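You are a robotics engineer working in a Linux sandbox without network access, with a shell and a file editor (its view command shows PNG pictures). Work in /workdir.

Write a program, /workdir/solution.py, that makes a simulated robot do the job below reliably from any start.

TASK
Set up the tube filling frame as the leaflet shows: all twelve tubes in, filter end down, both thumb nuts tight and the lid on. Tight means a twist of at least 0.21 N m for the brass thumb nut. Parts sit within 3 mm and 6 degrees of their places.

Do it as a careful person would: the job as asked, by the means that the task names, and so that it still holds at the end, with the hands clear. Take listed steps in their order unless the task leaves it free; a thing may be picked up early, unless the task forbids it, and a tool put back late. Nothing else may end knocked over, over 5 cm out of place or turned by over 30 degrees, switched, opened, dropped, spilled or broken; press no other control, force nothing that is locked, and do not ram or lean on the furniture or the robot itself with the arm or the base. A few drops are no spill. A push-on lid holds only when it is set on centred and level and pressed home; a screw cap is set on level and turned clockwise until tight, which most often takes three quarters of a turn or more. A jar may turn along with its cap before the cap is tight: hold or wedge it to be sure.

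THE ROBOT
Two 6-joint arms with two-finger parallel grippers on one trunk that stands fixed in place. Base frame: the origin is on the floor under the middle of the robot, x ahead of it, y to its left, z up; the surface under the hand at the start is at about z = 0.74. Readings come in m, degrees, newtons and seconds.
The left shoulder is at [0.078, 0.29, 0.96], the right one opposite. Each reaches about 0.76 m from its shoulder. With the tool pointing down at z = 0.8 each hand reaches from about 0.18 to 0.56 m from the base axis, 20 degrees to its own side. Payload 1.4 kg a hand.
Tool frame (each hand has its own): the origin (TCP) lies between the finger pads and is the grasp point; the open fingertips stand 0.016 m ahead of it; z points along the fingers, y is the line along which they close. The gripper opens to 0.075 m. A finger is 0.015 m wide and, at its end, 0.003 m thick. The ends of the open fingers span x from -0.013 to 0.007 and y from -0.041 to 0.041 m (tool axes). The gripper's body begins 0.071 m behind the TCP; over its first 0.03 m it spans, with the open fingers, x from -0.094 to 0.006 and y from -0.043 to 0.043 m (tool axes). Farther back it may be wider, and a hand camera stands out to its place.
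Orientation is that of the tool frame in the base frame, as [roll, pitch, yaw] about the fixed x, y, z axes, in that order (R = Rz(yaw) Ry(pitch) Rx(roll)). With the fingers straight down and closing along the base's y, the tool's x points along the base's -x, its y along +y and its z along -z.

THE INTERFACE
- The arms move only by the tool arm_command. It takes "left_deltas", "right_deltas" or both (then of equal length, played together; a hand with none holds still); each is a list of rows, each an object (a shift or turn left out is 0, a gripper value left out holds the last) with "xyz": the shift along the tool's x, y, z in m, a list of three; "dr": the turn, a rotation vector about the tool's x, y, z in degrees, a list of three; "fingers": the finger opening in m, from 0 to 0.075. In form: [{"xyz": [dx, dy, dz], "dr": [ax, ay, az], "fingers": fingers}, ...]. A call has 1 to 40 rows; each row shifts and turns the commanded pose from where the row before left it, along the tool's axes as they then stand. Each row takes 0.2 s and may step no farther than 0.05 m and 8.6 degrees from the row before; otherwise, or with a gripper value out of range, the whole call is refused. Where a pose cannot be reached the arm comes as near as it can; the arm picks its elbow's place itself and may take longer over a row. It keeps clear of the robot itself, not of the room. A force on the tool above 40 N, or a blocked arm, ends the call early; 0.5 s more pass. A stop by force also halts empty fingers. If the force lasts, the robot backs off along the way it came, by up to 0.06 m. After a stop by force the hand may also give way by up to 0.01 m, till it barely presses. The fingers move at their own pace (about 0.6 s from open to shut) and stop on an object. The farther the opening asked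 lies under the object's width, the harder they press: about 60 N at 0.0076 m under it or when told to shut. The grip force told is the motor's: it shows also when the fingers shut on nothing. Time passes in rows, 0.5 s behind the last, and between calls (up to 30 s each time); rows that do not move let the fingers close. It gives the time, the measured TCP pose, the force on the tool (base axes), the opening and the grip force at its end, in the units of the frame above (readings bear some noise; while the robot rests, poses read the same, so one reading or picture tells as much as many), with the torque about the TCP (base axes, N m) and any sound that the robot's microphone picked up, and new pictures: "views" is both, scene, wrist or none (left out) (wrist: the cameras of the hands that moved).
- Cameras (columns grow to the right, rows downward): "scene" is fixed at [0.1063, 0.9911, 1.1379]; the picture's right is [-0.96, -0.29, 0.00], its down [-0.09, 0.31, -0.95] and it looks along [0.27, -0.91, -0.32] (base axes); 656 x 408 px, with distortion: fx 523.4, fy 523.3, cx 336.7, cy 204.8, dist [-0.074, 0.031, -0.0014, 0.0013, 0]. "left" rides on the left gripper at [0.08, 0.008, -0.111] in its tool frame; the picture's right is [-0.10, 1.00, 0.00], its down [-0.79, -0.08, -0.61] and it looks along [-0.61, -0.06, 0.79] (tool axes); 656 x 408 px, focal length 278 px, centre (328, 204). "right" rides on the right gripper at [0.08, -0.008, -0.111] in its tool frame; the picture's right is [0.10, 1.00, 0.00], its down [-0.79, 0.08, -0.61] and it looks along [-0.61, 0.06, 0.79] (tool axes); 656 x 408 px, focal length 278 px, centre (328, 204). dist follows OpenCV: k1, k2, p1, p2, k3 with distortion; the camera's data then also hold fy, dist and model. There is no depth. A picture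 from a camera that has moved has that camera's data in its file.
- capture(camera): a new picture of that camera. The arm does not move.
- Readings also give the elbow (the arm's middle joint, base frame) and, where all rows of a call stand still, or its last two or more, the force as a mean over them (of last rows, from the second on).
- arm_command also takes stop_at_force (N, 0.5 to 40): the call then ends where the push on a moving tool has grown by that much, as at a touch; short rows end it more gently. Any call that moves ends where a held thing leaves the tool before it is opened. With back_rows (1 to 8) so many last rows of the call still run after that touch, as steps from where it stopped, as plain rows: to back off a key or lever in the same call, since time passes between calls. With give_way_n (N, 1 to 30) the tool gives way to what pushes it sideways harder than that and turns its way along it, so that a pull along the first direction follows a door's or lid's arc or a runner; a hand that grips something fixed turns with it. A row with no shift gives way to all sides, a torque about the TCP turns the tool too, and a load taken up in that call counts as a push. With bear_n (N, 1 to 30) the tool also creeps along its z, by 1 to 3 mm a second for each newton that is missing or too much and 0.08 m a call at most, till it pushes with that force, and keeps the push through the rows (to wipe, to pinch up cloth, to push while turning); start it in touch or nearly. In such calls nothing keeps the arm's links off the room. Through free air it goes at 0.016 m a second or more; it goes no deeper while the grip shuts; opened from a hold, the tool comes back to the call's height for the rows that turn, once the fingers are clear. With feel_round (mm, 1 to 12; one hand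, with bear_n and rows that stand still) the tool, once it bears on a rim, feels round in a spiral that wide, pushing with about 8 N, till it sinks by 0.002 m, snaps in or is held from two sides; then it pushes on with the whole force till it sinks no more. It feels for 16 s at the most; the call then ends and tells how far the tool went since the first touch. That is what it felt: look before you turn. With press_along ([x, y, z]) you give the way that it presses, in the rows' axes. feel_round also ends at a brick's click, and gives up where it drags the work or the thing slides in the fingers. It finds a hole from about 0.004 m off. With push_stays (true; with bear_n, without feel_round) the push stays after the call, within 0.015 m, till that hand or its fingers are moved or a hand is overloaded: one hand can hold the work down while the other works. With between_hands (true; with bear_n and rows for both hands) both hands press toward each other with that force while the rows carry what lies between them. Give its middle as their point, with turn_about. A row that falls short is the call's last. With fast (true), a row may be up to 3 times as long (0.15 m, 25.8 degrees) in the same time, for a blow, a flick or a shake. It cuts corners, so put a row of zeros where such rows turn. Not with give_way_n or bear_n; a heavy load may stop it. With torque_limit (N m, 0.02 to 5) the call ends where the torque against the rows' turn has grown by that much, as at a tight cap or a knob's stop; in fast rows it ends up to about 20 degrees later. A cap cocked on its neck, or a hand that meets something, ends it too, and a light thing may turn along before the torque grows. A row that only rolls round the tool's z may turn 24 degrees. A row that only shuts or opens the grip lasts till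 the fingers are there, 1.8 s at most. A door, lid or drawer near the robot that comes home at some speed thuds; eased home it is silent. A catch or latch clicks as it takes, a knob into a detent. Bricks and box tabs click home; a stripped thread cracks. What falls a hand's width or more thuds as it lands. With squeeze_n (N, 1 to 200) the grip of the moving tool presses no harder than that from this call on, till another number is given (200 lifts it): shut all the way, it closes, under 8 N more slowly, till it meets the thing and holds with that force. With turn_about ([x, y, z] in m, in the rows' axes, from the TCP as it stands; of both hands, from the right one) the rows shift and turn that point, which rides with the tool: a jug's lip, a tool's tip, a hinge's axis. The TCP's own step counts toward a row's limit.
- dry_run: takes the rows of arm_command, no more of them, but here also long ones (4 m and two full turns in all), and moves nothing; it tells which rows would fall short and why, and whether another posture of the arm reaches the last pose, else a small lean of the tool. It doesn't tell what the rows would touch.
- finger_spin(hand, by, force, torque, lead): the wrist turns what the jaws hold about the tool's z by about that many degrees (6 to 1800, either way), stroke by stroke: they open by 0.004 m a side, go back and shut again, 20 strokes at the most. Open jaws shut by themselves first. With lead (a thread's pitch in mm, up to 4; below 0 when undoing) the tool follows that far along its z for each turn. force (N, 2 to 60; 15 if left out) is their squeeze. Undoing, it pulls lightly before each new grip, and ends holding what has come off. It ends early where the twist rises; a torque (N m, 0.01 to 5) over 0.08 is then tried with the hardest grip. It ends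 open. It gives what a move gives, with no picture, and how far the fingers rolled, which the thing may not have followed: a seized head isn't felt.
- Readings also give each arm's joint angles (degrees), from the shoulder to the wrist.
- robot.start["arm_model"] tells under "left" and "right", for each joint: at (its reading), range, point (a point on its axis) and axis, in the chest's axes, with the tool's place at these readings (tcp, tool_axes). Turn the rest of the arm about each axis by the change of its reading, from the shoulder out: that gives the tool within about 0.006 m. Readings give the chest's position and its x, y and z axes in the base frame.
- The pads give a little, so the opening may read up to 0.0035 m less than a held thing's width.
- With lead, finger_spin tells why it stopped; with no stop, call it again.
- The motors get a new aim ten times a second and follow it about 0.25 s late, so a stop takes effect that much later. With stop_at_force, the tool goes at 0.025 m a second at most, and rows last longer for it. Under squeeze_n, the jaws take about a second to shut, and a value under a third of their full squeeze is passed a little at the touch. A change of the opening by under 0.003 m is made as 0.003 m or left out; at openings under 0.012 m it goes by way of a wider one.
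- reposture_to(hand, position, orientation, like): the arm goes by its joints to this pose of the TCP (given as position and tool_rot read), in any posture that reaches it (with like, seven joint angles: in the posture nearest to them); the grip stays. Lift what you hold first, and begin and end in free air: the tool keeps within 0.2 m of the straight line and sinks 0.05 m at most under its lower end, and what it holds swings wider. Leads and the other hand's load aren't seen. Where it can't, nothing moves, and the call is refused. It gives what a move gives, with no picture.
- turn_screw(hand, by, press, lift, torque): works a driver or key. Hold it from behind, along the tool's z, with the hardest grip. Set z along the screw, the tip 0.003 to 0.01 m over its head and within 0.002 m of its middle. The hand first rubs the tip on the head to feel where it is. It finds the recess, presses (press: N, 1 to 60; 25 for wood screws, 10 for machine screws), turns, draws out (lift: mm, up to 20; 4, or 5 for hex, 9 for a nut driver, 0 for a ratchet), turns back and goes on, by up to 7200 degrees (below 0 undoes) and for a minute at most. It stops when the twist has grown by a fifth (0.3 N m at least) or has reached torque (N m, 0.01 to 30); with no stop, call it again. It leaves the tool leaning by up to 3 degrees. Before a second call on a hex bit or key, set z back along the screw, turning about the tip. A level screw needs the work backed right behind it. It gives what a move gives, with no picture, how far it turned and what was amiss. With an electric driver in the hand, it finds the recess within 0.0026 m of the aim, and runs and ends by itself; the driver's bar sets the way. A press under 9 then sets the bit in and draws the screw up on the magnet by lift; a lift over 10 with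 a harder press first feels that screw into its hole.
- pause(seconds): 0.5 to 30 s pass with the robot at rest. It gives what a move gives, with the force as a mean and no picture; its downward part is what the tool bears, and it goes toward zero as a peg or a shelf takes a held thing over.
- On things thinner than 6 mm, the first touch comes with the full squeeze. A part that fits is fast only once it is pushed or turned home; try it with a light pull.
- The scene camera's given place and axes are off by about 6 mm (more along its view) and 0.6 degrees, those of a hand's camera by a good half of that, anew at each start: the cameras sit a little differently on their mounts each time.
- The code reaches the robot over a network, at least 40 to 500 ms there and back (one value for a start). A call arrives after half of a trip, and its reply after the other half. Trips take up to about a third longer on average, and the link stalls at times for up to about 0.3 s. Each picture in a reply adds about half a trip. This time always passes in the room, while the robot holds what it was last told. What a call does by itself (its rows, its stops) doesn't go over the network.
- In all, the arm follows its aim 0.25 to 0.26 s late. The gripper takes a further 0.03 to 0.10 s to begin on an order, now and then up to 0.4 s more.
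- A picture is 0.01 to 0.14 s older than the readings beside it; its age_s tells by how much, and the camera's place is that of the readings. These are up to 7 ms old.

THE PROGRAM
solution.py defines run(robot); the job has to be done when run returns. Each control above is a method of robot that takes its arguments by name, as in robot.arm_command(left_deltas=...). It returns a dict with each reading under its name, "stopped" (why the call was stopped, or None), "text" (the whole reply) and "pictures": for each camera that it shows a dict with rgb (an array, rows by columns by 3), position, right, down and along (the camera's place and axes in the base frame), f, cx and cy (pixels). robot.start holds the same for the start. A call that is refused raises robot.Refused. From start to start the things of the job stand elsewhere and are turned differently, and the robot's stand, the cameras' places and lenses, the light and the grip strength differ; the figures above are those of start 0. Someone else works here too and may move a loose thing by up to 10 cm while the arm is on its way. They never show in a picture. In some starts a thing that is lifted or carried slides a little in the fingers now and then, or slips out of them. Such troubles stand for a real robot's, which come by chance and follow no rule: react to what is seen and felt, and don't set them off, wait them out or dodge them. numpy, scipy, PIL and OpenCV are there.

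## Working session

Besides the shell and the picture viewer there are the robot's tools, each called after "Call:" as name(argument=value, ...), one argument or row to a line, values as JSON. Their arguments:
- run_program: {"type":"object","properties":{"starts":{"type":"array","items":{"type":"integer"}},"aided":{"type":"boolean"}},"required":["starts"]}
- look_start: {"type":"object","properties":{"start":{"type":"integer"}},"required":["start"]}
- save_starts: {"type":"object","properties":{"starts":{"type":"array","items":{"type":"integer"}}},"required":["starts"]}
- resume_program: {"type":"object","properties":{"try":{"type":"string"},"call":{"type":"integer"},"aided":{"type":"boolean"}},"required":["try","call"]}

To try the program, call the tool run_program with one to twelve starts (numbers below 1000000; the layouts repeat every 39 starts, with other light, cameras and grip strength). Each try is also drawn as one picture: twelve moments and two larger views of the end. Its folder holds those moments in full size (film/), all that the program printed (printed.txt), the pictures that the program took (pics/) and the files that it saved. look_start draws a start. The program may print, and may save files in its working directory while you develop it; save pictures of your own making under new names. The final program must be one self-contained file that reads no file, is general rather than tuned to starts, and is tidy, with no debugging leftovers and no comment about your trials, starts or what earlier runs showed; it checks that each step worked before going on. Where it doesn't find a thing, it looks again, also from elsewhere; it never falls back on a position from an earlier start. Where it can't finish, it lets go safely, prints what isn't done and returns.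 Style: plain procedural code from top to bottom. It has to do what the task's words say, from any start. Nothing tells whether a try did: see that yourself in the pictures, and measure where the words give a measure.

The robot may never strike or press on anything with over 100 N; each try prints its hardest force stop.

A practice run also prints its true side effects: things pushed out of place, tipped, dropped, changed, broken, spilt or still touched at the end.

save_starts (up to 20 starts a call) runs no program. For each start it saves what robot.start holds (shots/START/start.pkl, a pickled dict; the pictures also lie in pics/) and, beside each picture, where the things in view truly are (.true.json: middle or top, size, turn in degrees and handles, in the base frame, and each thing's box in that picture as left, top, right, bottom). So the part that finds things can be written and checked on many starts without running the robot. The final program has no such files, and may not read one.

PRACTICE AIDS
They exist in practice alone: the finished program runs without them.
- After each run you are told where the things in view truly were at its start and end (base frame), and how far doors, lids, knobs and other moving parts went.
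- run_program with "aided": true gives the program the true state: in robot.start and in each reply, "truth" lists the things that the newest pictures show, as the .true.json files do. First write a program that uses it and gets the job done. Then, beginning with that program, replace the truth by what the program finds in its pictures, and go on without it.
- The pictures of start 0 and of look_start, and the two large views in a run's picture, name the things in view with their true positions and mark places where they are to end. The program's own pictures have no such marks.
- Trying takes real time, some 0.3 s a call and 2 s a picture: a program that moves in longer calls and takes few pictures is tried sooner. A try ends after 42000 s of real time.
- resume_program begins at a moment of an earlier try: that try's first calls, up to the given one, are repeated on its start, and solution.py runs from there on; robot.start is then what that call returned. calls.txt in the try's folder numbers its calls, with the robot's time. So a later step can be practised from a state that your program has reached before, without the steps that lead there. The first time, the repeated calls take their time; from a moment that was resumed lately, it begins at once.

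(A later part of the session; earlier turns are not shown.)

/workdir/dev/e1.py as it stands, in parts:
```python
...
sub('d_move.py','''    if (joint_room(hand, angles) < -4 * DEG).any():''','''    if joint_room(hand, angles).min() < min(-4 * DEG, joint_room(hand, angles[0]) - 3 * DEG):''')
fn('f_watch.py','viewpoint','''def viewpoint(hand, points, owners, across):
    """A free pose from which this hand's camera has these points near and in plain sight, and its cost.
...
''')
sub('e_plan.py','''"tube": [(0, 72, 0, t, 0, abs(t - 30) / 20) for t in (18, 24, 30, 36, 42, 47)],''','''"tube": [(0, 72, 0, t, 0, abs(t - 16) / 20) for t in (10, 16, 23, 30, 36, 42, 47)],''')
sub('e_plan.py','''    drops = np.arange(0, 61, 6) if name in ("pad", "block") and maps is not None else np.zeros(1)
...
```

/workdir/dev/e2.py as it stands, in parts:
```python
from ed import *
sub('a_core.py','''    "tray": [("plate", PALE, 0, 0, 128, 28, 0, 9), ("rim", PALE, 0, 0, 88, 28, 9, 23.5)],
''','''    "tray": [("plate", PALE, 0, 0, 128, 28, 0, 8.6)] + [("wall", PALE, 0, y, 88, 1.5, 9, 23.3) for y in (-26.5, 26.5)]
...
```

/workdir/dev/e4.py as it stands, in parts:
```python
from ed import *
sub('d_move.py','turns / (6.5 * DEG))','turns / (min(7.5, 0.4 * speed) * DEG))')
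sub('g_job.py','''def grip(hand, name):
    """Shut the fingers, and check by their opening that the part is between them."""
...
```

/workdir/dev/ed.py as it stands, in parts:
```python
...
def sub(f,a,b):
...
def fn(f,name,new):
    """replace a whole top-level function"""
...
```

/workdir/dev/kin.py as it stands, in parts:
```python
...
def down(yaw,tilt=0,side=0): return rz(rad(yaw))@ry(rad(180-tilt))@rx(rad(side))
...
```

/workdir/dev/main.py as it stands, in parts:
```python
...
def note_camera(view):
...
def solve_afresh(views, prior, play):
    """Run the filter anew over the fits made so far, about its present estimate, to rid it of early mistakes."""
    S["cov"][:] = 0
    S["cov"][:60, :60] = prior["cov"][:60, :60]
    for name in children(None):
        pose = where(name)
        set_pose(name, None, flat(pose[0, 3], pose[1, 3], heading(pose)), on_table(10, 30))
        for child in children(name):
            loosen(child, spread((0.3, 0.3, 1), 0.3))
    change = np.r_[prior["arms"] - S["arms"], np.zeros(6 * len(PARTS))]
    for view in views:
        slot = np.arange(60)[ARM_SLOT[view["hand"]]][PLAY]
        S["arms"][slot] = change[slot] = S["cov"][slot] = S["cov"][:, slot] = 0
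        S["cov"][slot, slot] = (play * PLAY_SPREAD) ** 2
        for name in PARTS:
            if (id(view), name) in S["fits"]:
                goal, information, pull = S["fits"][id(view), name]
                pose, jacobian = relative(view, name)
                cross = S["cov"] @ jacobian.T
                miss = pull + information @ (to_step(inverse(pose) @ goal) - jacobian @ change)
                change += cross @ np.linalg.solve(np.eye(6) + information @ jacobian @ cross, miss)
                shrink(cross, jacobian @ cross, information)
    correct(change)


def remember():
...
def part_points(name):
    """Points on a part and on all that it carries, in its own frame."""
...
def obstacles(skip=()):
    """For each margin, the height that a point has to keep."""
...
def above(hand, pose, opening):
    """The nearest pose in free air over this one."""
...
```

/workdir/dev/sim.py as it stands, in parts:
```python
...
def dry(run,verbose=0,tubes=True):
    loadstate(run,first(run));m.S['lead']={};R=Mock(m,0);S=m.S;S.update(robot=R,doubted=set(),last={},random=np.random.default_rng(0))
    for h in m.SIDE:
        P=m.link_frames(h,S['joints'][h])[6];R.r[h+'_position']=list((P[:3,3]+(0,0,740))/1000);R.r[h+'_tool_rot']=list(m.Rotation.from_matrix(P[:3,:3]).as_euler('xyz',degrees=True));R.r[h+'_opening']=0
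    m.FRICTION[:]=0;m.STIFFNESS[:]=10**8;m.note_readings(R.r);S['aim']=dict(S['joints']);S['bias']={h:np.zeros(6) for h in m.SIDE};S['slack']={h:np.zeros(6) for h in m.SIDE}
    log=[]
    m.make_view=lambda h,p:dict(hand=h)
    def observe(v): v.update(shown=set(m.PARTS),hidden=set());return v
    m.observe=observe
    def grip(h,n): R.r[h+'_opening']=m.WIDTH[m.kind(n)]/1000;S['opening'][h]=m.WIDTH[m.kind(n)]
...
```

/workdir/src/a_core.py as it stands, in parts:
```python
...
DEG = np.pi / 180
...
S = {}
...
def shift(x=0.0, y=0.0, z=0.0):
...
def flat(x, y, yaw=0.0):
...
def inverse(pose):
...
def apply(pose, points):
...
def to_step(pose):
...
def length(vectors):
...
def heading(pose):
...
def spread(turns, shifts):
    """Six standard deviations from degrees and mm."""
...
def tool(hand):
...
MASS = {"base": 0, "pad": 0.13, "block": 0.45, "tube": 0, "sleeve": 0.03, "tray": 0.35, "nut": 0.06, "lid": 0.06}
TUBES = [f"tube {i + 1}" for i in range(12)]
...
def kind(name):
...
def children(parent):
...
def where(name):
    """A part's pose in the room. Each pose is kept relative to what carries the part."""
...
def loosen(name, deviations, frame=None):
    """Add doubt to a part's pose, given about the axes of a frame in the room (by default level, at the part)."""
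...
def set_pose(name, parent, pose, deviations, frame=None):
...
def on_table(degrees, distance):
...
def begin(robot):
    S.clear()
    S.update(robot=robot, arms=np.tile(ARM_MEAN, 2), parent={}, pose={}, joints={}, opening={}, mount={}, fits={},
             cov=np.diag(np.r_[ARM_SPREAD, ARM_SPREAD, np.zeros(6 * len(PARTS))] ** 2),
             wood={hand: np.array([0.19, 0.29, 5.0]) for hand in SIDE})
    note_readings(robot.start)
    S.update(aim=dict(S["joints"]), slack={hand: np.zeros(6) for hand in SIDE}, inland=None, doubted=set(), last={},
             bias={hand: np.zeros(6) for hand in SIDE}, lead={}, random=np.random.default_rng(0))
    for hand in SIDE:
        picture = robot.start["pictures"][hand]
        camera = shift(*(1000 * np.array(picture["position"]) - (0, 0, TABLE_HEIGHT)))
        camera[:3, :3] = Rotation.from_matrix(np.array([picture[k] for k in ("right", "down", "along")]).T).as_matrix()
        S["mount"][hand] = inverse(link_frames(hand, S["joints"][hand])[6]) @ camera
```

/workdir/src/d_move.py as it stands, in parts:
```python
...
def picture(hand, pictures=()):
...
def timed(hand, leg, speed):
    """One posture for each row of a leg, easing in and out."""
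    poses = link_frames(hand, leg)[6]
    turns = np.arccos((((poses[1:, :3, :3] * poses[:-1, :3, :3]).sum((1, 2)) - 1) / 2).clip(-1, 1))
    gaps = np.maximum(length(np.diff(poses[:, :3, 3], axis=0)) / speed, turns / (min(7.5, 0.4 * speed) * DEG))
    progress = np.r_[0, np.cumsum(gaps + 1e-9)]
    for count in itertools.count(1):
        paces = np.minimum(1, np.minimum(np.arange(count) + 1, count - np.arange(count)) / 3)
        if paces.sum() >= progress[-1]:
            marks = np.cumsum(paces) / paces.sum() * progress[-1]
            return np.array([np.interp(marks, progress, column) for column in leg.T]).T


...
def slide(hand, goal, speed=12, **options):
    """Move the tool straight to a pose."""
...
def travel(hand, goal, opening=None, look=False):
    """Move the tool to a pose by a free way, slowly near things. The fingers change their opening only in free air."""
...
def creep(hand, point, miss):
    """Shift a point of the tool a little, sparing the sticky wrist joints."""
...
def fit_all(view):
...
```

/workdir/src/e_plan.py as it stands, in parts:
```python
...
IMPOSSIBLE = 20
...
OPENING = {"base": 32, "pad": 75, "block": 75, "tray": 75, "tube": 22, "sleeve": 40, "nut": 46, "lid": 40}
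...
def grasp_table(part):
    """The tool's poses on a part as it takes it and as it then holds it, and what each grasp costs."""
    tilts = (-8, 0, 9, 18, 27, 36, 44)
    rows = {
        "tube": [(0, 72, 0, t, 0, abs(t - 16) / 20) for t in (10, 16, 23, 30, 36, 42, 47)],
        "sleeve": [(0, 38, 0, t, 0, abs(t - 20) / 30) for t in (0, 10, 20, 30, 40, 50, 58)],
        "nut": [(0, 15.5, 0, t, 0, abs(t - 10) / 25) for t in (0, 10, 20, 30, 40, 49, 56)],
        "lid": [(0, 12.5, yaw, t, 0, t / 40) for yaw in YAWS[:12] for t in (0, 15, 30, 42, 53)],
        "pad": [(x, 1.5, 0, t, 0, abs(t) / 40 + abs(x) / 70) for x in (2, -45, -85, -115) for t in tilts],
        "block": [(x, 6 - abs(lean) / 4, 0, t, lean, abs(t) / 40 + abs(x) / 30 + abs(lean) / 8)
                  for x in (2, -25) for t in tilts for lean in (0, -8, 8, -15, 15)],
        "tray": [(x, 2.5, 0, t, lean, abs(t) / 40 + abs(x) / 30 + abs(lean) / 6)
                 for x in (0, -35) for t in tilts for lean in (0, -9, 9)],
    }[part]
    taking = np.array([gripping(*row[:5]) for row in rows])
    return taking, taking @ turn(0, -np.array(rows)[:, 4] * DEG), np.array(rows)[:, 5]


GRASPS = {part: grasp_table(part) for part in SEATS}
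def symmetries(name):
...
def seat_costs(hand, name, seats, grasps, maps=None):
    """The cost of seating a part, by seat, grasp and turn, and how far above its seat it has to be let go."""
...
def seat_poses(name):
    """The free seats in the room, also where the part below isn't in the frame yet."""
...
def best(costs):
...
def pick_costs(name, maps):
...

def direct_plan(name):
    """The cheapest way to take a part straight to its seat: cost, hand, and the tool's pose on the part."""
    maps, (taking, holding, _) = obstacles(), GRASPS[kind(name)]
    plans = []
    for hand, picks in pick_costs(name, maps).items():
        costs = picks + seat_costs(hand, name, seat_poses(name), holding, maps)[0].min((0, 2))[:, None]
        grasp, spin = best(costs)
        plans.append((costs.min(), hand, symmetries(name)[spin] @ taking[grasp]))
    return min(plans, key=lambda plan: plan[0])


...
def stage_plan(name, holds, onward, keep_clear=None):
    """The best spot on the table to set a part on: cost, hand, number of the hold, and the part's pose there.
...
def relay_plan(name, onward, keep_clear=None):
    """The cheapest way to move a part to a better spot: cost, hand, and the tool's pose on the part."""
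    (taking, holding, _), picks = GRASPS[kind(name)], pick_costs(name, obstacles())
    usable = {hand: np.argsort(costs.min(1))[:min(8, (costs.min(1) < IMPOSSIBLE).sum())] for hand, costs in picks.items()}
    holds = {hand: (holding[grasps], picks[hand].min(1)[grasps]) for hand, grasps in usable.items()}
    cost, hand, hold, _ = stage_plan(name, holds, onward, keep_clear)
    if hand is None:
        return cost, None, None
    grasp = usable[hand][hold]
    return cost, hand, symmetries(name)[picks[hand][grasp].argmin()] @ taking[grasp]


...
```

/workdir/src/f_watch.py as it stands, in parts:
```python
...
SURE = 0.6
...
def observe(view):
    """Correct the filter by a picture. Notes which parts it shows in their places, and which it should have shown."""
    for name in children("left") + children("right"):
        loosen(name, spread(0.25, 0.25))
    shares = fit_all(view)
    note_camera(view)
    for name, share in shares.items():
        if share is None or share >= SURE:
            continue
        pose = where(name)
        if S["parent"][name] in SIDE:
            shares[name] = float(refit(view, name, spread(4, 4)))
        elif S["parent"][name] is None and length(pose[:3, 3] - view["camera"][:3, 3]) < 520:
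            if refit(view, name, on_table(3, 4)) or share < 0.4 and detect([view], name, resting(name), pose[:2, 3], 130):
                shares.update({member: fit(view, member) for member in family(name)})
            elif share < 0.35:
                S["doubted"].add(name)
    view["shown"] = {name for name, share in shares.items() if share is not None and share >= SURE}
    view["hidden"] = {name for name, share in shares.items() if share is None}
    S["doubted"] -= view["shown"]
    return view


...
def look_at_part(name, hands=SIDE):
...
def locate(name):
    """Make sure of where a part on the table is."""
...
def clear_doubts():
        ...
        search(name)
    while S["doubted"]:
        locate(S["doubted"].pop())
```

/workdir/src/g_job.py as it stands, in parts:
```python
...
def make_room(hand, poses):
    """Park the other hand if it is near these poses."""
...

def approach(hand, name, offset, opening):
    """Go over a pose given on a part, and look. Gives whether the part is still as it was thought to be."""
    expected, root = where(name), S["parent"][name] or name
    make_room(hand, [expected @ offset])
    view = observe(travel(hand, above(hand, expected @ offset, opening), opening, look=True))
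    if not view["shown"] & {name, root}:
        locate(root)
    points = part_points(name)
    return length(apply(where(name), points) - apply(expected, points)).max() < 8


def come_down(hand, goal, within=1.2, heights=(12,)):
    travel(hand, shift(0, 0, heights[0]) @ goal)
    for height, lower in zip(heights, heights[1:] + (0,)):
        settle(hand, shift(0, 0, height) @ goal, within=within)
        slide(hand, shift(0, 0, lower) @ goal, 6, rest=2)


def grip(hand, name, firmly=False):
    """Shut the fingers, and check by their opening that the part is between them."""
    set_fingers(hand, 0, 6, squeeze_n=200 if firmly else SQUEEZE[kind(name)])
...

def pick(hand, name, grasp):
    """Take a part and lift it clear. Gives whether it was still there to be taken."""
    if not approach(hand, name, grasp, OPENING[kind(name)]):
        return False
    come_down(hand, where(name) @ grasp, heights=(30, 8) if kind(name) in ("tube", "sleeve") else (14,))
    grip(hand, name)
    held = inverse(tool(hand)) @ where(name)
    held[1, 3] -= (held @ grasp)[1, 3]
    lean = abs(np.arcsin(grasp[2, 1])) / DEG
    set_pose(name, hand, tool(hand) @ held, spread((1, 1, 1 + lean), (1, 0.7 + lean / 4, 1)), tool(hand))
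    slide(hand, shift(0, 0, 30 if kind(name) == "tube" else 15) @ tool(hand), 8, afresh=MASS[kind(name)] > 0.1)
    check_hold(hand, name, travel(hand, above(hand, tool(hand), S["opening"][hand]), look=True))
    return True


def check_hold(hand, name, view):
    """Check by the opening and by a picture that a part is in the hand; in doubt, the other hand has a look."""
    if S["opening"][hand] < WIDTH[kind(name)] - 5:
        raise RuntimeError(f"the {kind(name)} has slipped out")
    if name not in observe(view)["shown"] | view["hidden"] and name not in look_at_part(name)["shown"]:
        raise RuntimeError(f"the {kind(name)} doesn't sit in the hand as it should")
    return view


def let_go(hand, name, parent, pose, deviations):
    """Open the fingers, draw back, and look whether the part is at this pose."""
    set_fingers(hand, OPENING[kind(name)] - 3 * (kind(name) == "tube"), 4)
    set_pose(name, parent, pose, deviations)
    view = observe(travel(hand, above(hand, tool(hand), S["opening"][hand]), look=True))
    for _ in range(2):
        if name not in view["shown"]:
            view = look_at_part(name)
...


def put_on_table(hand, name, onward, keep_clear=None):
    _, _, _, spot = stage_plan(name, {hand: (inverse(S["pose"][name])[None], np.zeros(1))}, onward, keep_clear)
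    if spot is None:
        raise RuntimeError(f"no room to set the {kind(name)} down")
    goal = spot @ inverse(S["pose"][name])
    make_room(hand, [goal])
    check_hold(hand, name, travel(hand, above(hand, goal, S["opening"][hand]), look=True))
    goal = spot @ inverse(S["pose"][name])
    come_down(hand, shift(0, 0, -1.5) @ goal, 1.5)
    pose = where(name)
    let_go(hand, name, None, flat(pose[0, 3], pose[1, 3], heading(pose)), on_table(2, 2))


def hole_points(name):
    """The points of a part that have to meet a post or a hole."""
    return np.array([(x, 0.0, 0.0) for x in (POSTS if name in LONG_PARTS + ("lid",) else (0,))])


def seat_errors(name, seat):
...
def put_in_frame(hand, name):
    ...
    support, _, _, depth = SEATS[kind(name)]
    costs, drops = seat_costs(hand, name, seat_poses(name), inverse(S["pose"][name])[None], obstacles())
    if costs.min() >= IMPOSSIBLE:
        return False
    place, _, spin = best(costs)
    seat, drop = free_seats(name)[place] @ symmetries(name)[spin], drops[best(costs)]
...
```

```bash
cd /workdir/dev; cat > /tmp/e.py <<'EOF'
from ed import *
sub('d_move.py','''    progress = np.r_[0, np.cumsum(gaps + 1e-9)]
''','''    gaps = np.maximum(gaps, abs(np.diff(leg, axis=0)).max(1) / (8 * DEG))
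    progress = np.r_[0, np.cumsum(gaps + 1e-9)]
''')
sub('a_core.py','lead={}, random','lead={}, hold={}, random')
sub('e_plan.py','for x in (2, -45, -85, -115) for t in tilts]','for x in (2, -30, -58) for t in tilts]')
sub('e_plan.py','''def direct_plan(name):
    """The cheapest way to take a part straight to its seat: cost, hand, and the tool's pose on the part."""
    maps, (taking, holding, _) = obstacles(), GRASPS[kind(name)]
    plans = []
''','''def grasp_poses(name, grasp, spin):
    """The tool's pose on a part as it takes it and as it then holds it."""
    return [symmetries(name)[spin] @ poses[grasp] for poses in GRASPS[kind(name)][:2]]


def holds_on(name):
    """The tool's pose on a held part as it is and as it was meant to be, and whether these are nearly the same."""
    holds = np.array([inverse(S["pose"][name]), S["hold"][name]])
    return holds, (abs(to_step(inverse(holds[1]) @ holds[0])) < spread(6, 7)).all()


def direct_plan(name):
    """The cheapest way to take a part straight to its seat: cost, hand and grasp."""
    maps, holding, plans = obstacles(), GRASPS[kind(name)][1], []
''')
sub('e_plan.py','''        grasp, spin = best(costs)
        plans.append((costs.min(), hand, symmetries(name)[spin] @ taking[grasp]))
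''','''        plans.append((costs.min(), hand, grasp_poses(name, *best(costs))))
''')
sub('e_plan.py','''    """The cheapest way to move a part to a better spot: cost, hand, and the tool's pose on the part."""
    (taking, holding, _), picks = GRASPS[kind(name)], pick_costs(name, obstacles())''','''    """The cheapest way to move a part to a better spot: cost, hand and grasp."""
    holding, picks = GRASPS[kind(name)][1], pick_costs(name, obstacles())''')
sub('e_plan.py','return cost, hand, symmetries(name)[picks[hand][grasp].argmin()] @ taking[grasp]','return cost, hand, grasp_poses(name, grasp, picks[hand][grasp].argmin())')
fn('f_watch.py','refit','''
def refit(view, name, deviations, frame=None):
    """Fit a part that may have shifted a little."""
    before = remember()
    loosen(name, deviations, frame)
    if (fit(view, name, 0.66, search=True) or 0) >= 0.66:
        return True
    S.update(before)
    return False
''')
sub('f_watch.py','''    shares = fit_all(view)
    note_camera(view)
''','''    shares = fit_all(view)
    if 0 <= max(-1 if share is None else share for share in shares.values()) < SURE:
        view.update(picture(view["hand"]))
        shares = fit_all(view)
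    note_camera(view)
''')
sub('f_watch.py','''            shares[name] = float(refit(view, name, spread(4, 4)))
''','''            pads = tool(S["parent"][name]) @ shift(0, 0, 6)
            shares[name] = refit(view, name, spread(4, 4)) or refit(view, name, spread((2, 14, 2), (6, 1, 6)), pads)
''')
sub('f_watch.py','''    while S["doubted"]:
        locate(S["doubted"].pop())
''','''    for name in children(None):
        if name in S["doubted"]:
            locate(name)
''')
fn('g_job.py','approach','''
def approach(hand, name, offset, opening):
    """Go over a pose given on a part, and look. Gives whether the part is still as it was thought to be."""
    expected, root = where(name), S["parent"][name] or name
    make_room(hand, [expected @ offset])
    view = observe(travel(hand, above(hand, expected @ offset, opening), opening, look=True))
    if not view["shown"] & {name, root}:
        locate(root)
        make_room(hand, [expected @ offset])
        travel(hand, above(hand, expected @ offset, opening), opening)
    points = part_points(name)
    return length(apply(where(name), points) - apply(expected, points)).max() < 8
''')
sub('g_job.py','''        slide(hand, shift(0, 0, lower) @ goal, 6, rest=2)
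''','''        slide(hand, shift(0, 0, lower) @ goal, 6, rest=2)
    for _ in range(2):
        if (tool(hand) - goal)[2, 3] > 1.2:
            creep(hand, (0, 0, 0), (goal - tool(hand))[:3, 3] * (0.5, 0.5, 1))
''')
fn('g_job.py','pick','''
def pick(hand, name, grasp):
    """Take a part and lift it clear. Gives whether it was still there to be taken."""
    taking, holding = grasp
    if not approach(hand, name, taking, OPENING[kind(name)]):
        return False
    come_down(hand, where(name) @ taking, heights=(30, 8) if kind(name) in ("tube", "sleeve") else (14,))
    grip(hand, name)
    held = inverse(holding) @ taking @ inverse(tool(hand)) @ where(name)
    held[1, 3] -= (held @ holding)[1, 3]
    lean = abs(np.arcsin(taking[2, 1])) / DEG
    set_pose(name, hand, tool(hand) @ held, spread((1 + lean / 4, 1, 1 + lean / 4), (1, 0.7, 1 + lean / 4)), tool(hand))
    S["hold"][name] = holding
    slide(hand, shift(0, 0, 30 if kind(name) == "tube" else 15) @ tool(hand), 8, afresh=MASS[kind(name)] > 0.1)
    check_hold(hand, name, travel(hand, above(hand, tool(hand), S["opening"][hand]), look=True))
    return True
''')
sub('g_job.py','''look_at_part(name)["shown"]:
        raise RuntimeError(f"the {kind(name)} doesn't sit''','''look_at_part(name)["shown"]:
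        S["doubted"].add(name)
        raise RuntimeError(f"the {kind(name)} doesn't sit''')
fn('g_job.py','put_on_table','''
def put_on_table(hand, name, onward, keep_clear=None):
    """Set a held part down. One that hangs askew is set down as it was taken, which brings it level."""
    holds, as_meant = holds_on(name)
    costs = np.array([IMPOSSIBLE * (name in S["doubted"]), 1 if as_meant else 6])
    _, _, hold, spot = stage_plan(name, {hand: (holds, costs)}, onward, keep_clear)
    if spot is None:
        raise RuntimeError(f"no room to set the {kind(name)} down")
    make_room(hand, [spot @ holds[hold]])
    view = travel(hand, above(hand, spot @ holds[hold], S["opening"][hand]), look=True)
    if hold and not as_meant:
        set_pose(name, hand, tool(hand) @ inverse(holds[hold]), spread(3, 3))
    else:
        observe(view)
    come_down(hand, shift(0, 0, -1) @ spot @ inverse(S["pose"][name]), 1.5)
    pose = where(name)
    let_go(hand, name, None, flat(pose[0, 3], pose[1, 3], heading(pose)), on_table(2, 2))
''')
sub('g_job.py','''    costs, drops = seat_costs(hand, name, seat_poses(name), inverse(S["pose"][name])[None], obstacles())
    if costs.min() >= IMPOSSIBLE:
        return False
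''','''    holds, as_meant = holds_on(name)
    costs, drops = seat_costs(hand, name, seat_poses(name), holds[:1 + as_meant], obstacles())
    costs[:, 1:] += 1
    if (costs.min() >= IMPOSSIBLE or name in S["doubted"]) and name not in TUBES:
        return False
''')
sub('g_job.py','''    set_pose(name, parent, pose, deviations)
    view''','''    set_pose(name, parent, pose, deviations)
    S["doubted"].discard(name)
    view''')
EOF
PYTHONPATH=. python3 /tmp/e.py; sed -i "s/m.S\['lead'\]={};/m.S['lead']={};m.S['hold']={};/" sim.py; python3 sim.py 023_start82 035_start198 035_start211 023_start109 2>&1 | cut -c1-400
```

```text
023_start82 27s 395c stage:rsleeve 1 tow:base240 tow:base96 tow:base96 st3.1 stage:lblock tow:pad240 l:pad(drop17) l:block r:sleeve 1 l:sleeve 2 tow:tray144 tow:tray144 r:tray r:nut 1 r40 l:nut 2 l40 r:lid
035_start198 20s 338c stage:rlid stage:lsleeve 2 tow:base192 st2.7 tow:pad120 l:pad(drop29) l:block r:sleeve 1 l:sleeve 2 r:tray r:nut 1 r40 l:nut 2 l31 r:lid
035_start211 14s 310c tow:base96 st4.8 l:pad(drop47) l:block r:sleeve 1 l:sleeve 2 stage:rtray l:tray l:nut 1 l40 l:nut 2 l29 l:lid
023_start109 20s 361c stage:rlid tow:base144 tow:base72 tow:base144 st7.1 stage:lblock tow:pad216 l:pad(drop23) l:block(drop17) r:sleeve 1 r:sleeve 2 r:tray r:nut 1 r40 r:nut 2 l40 r:lid
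```

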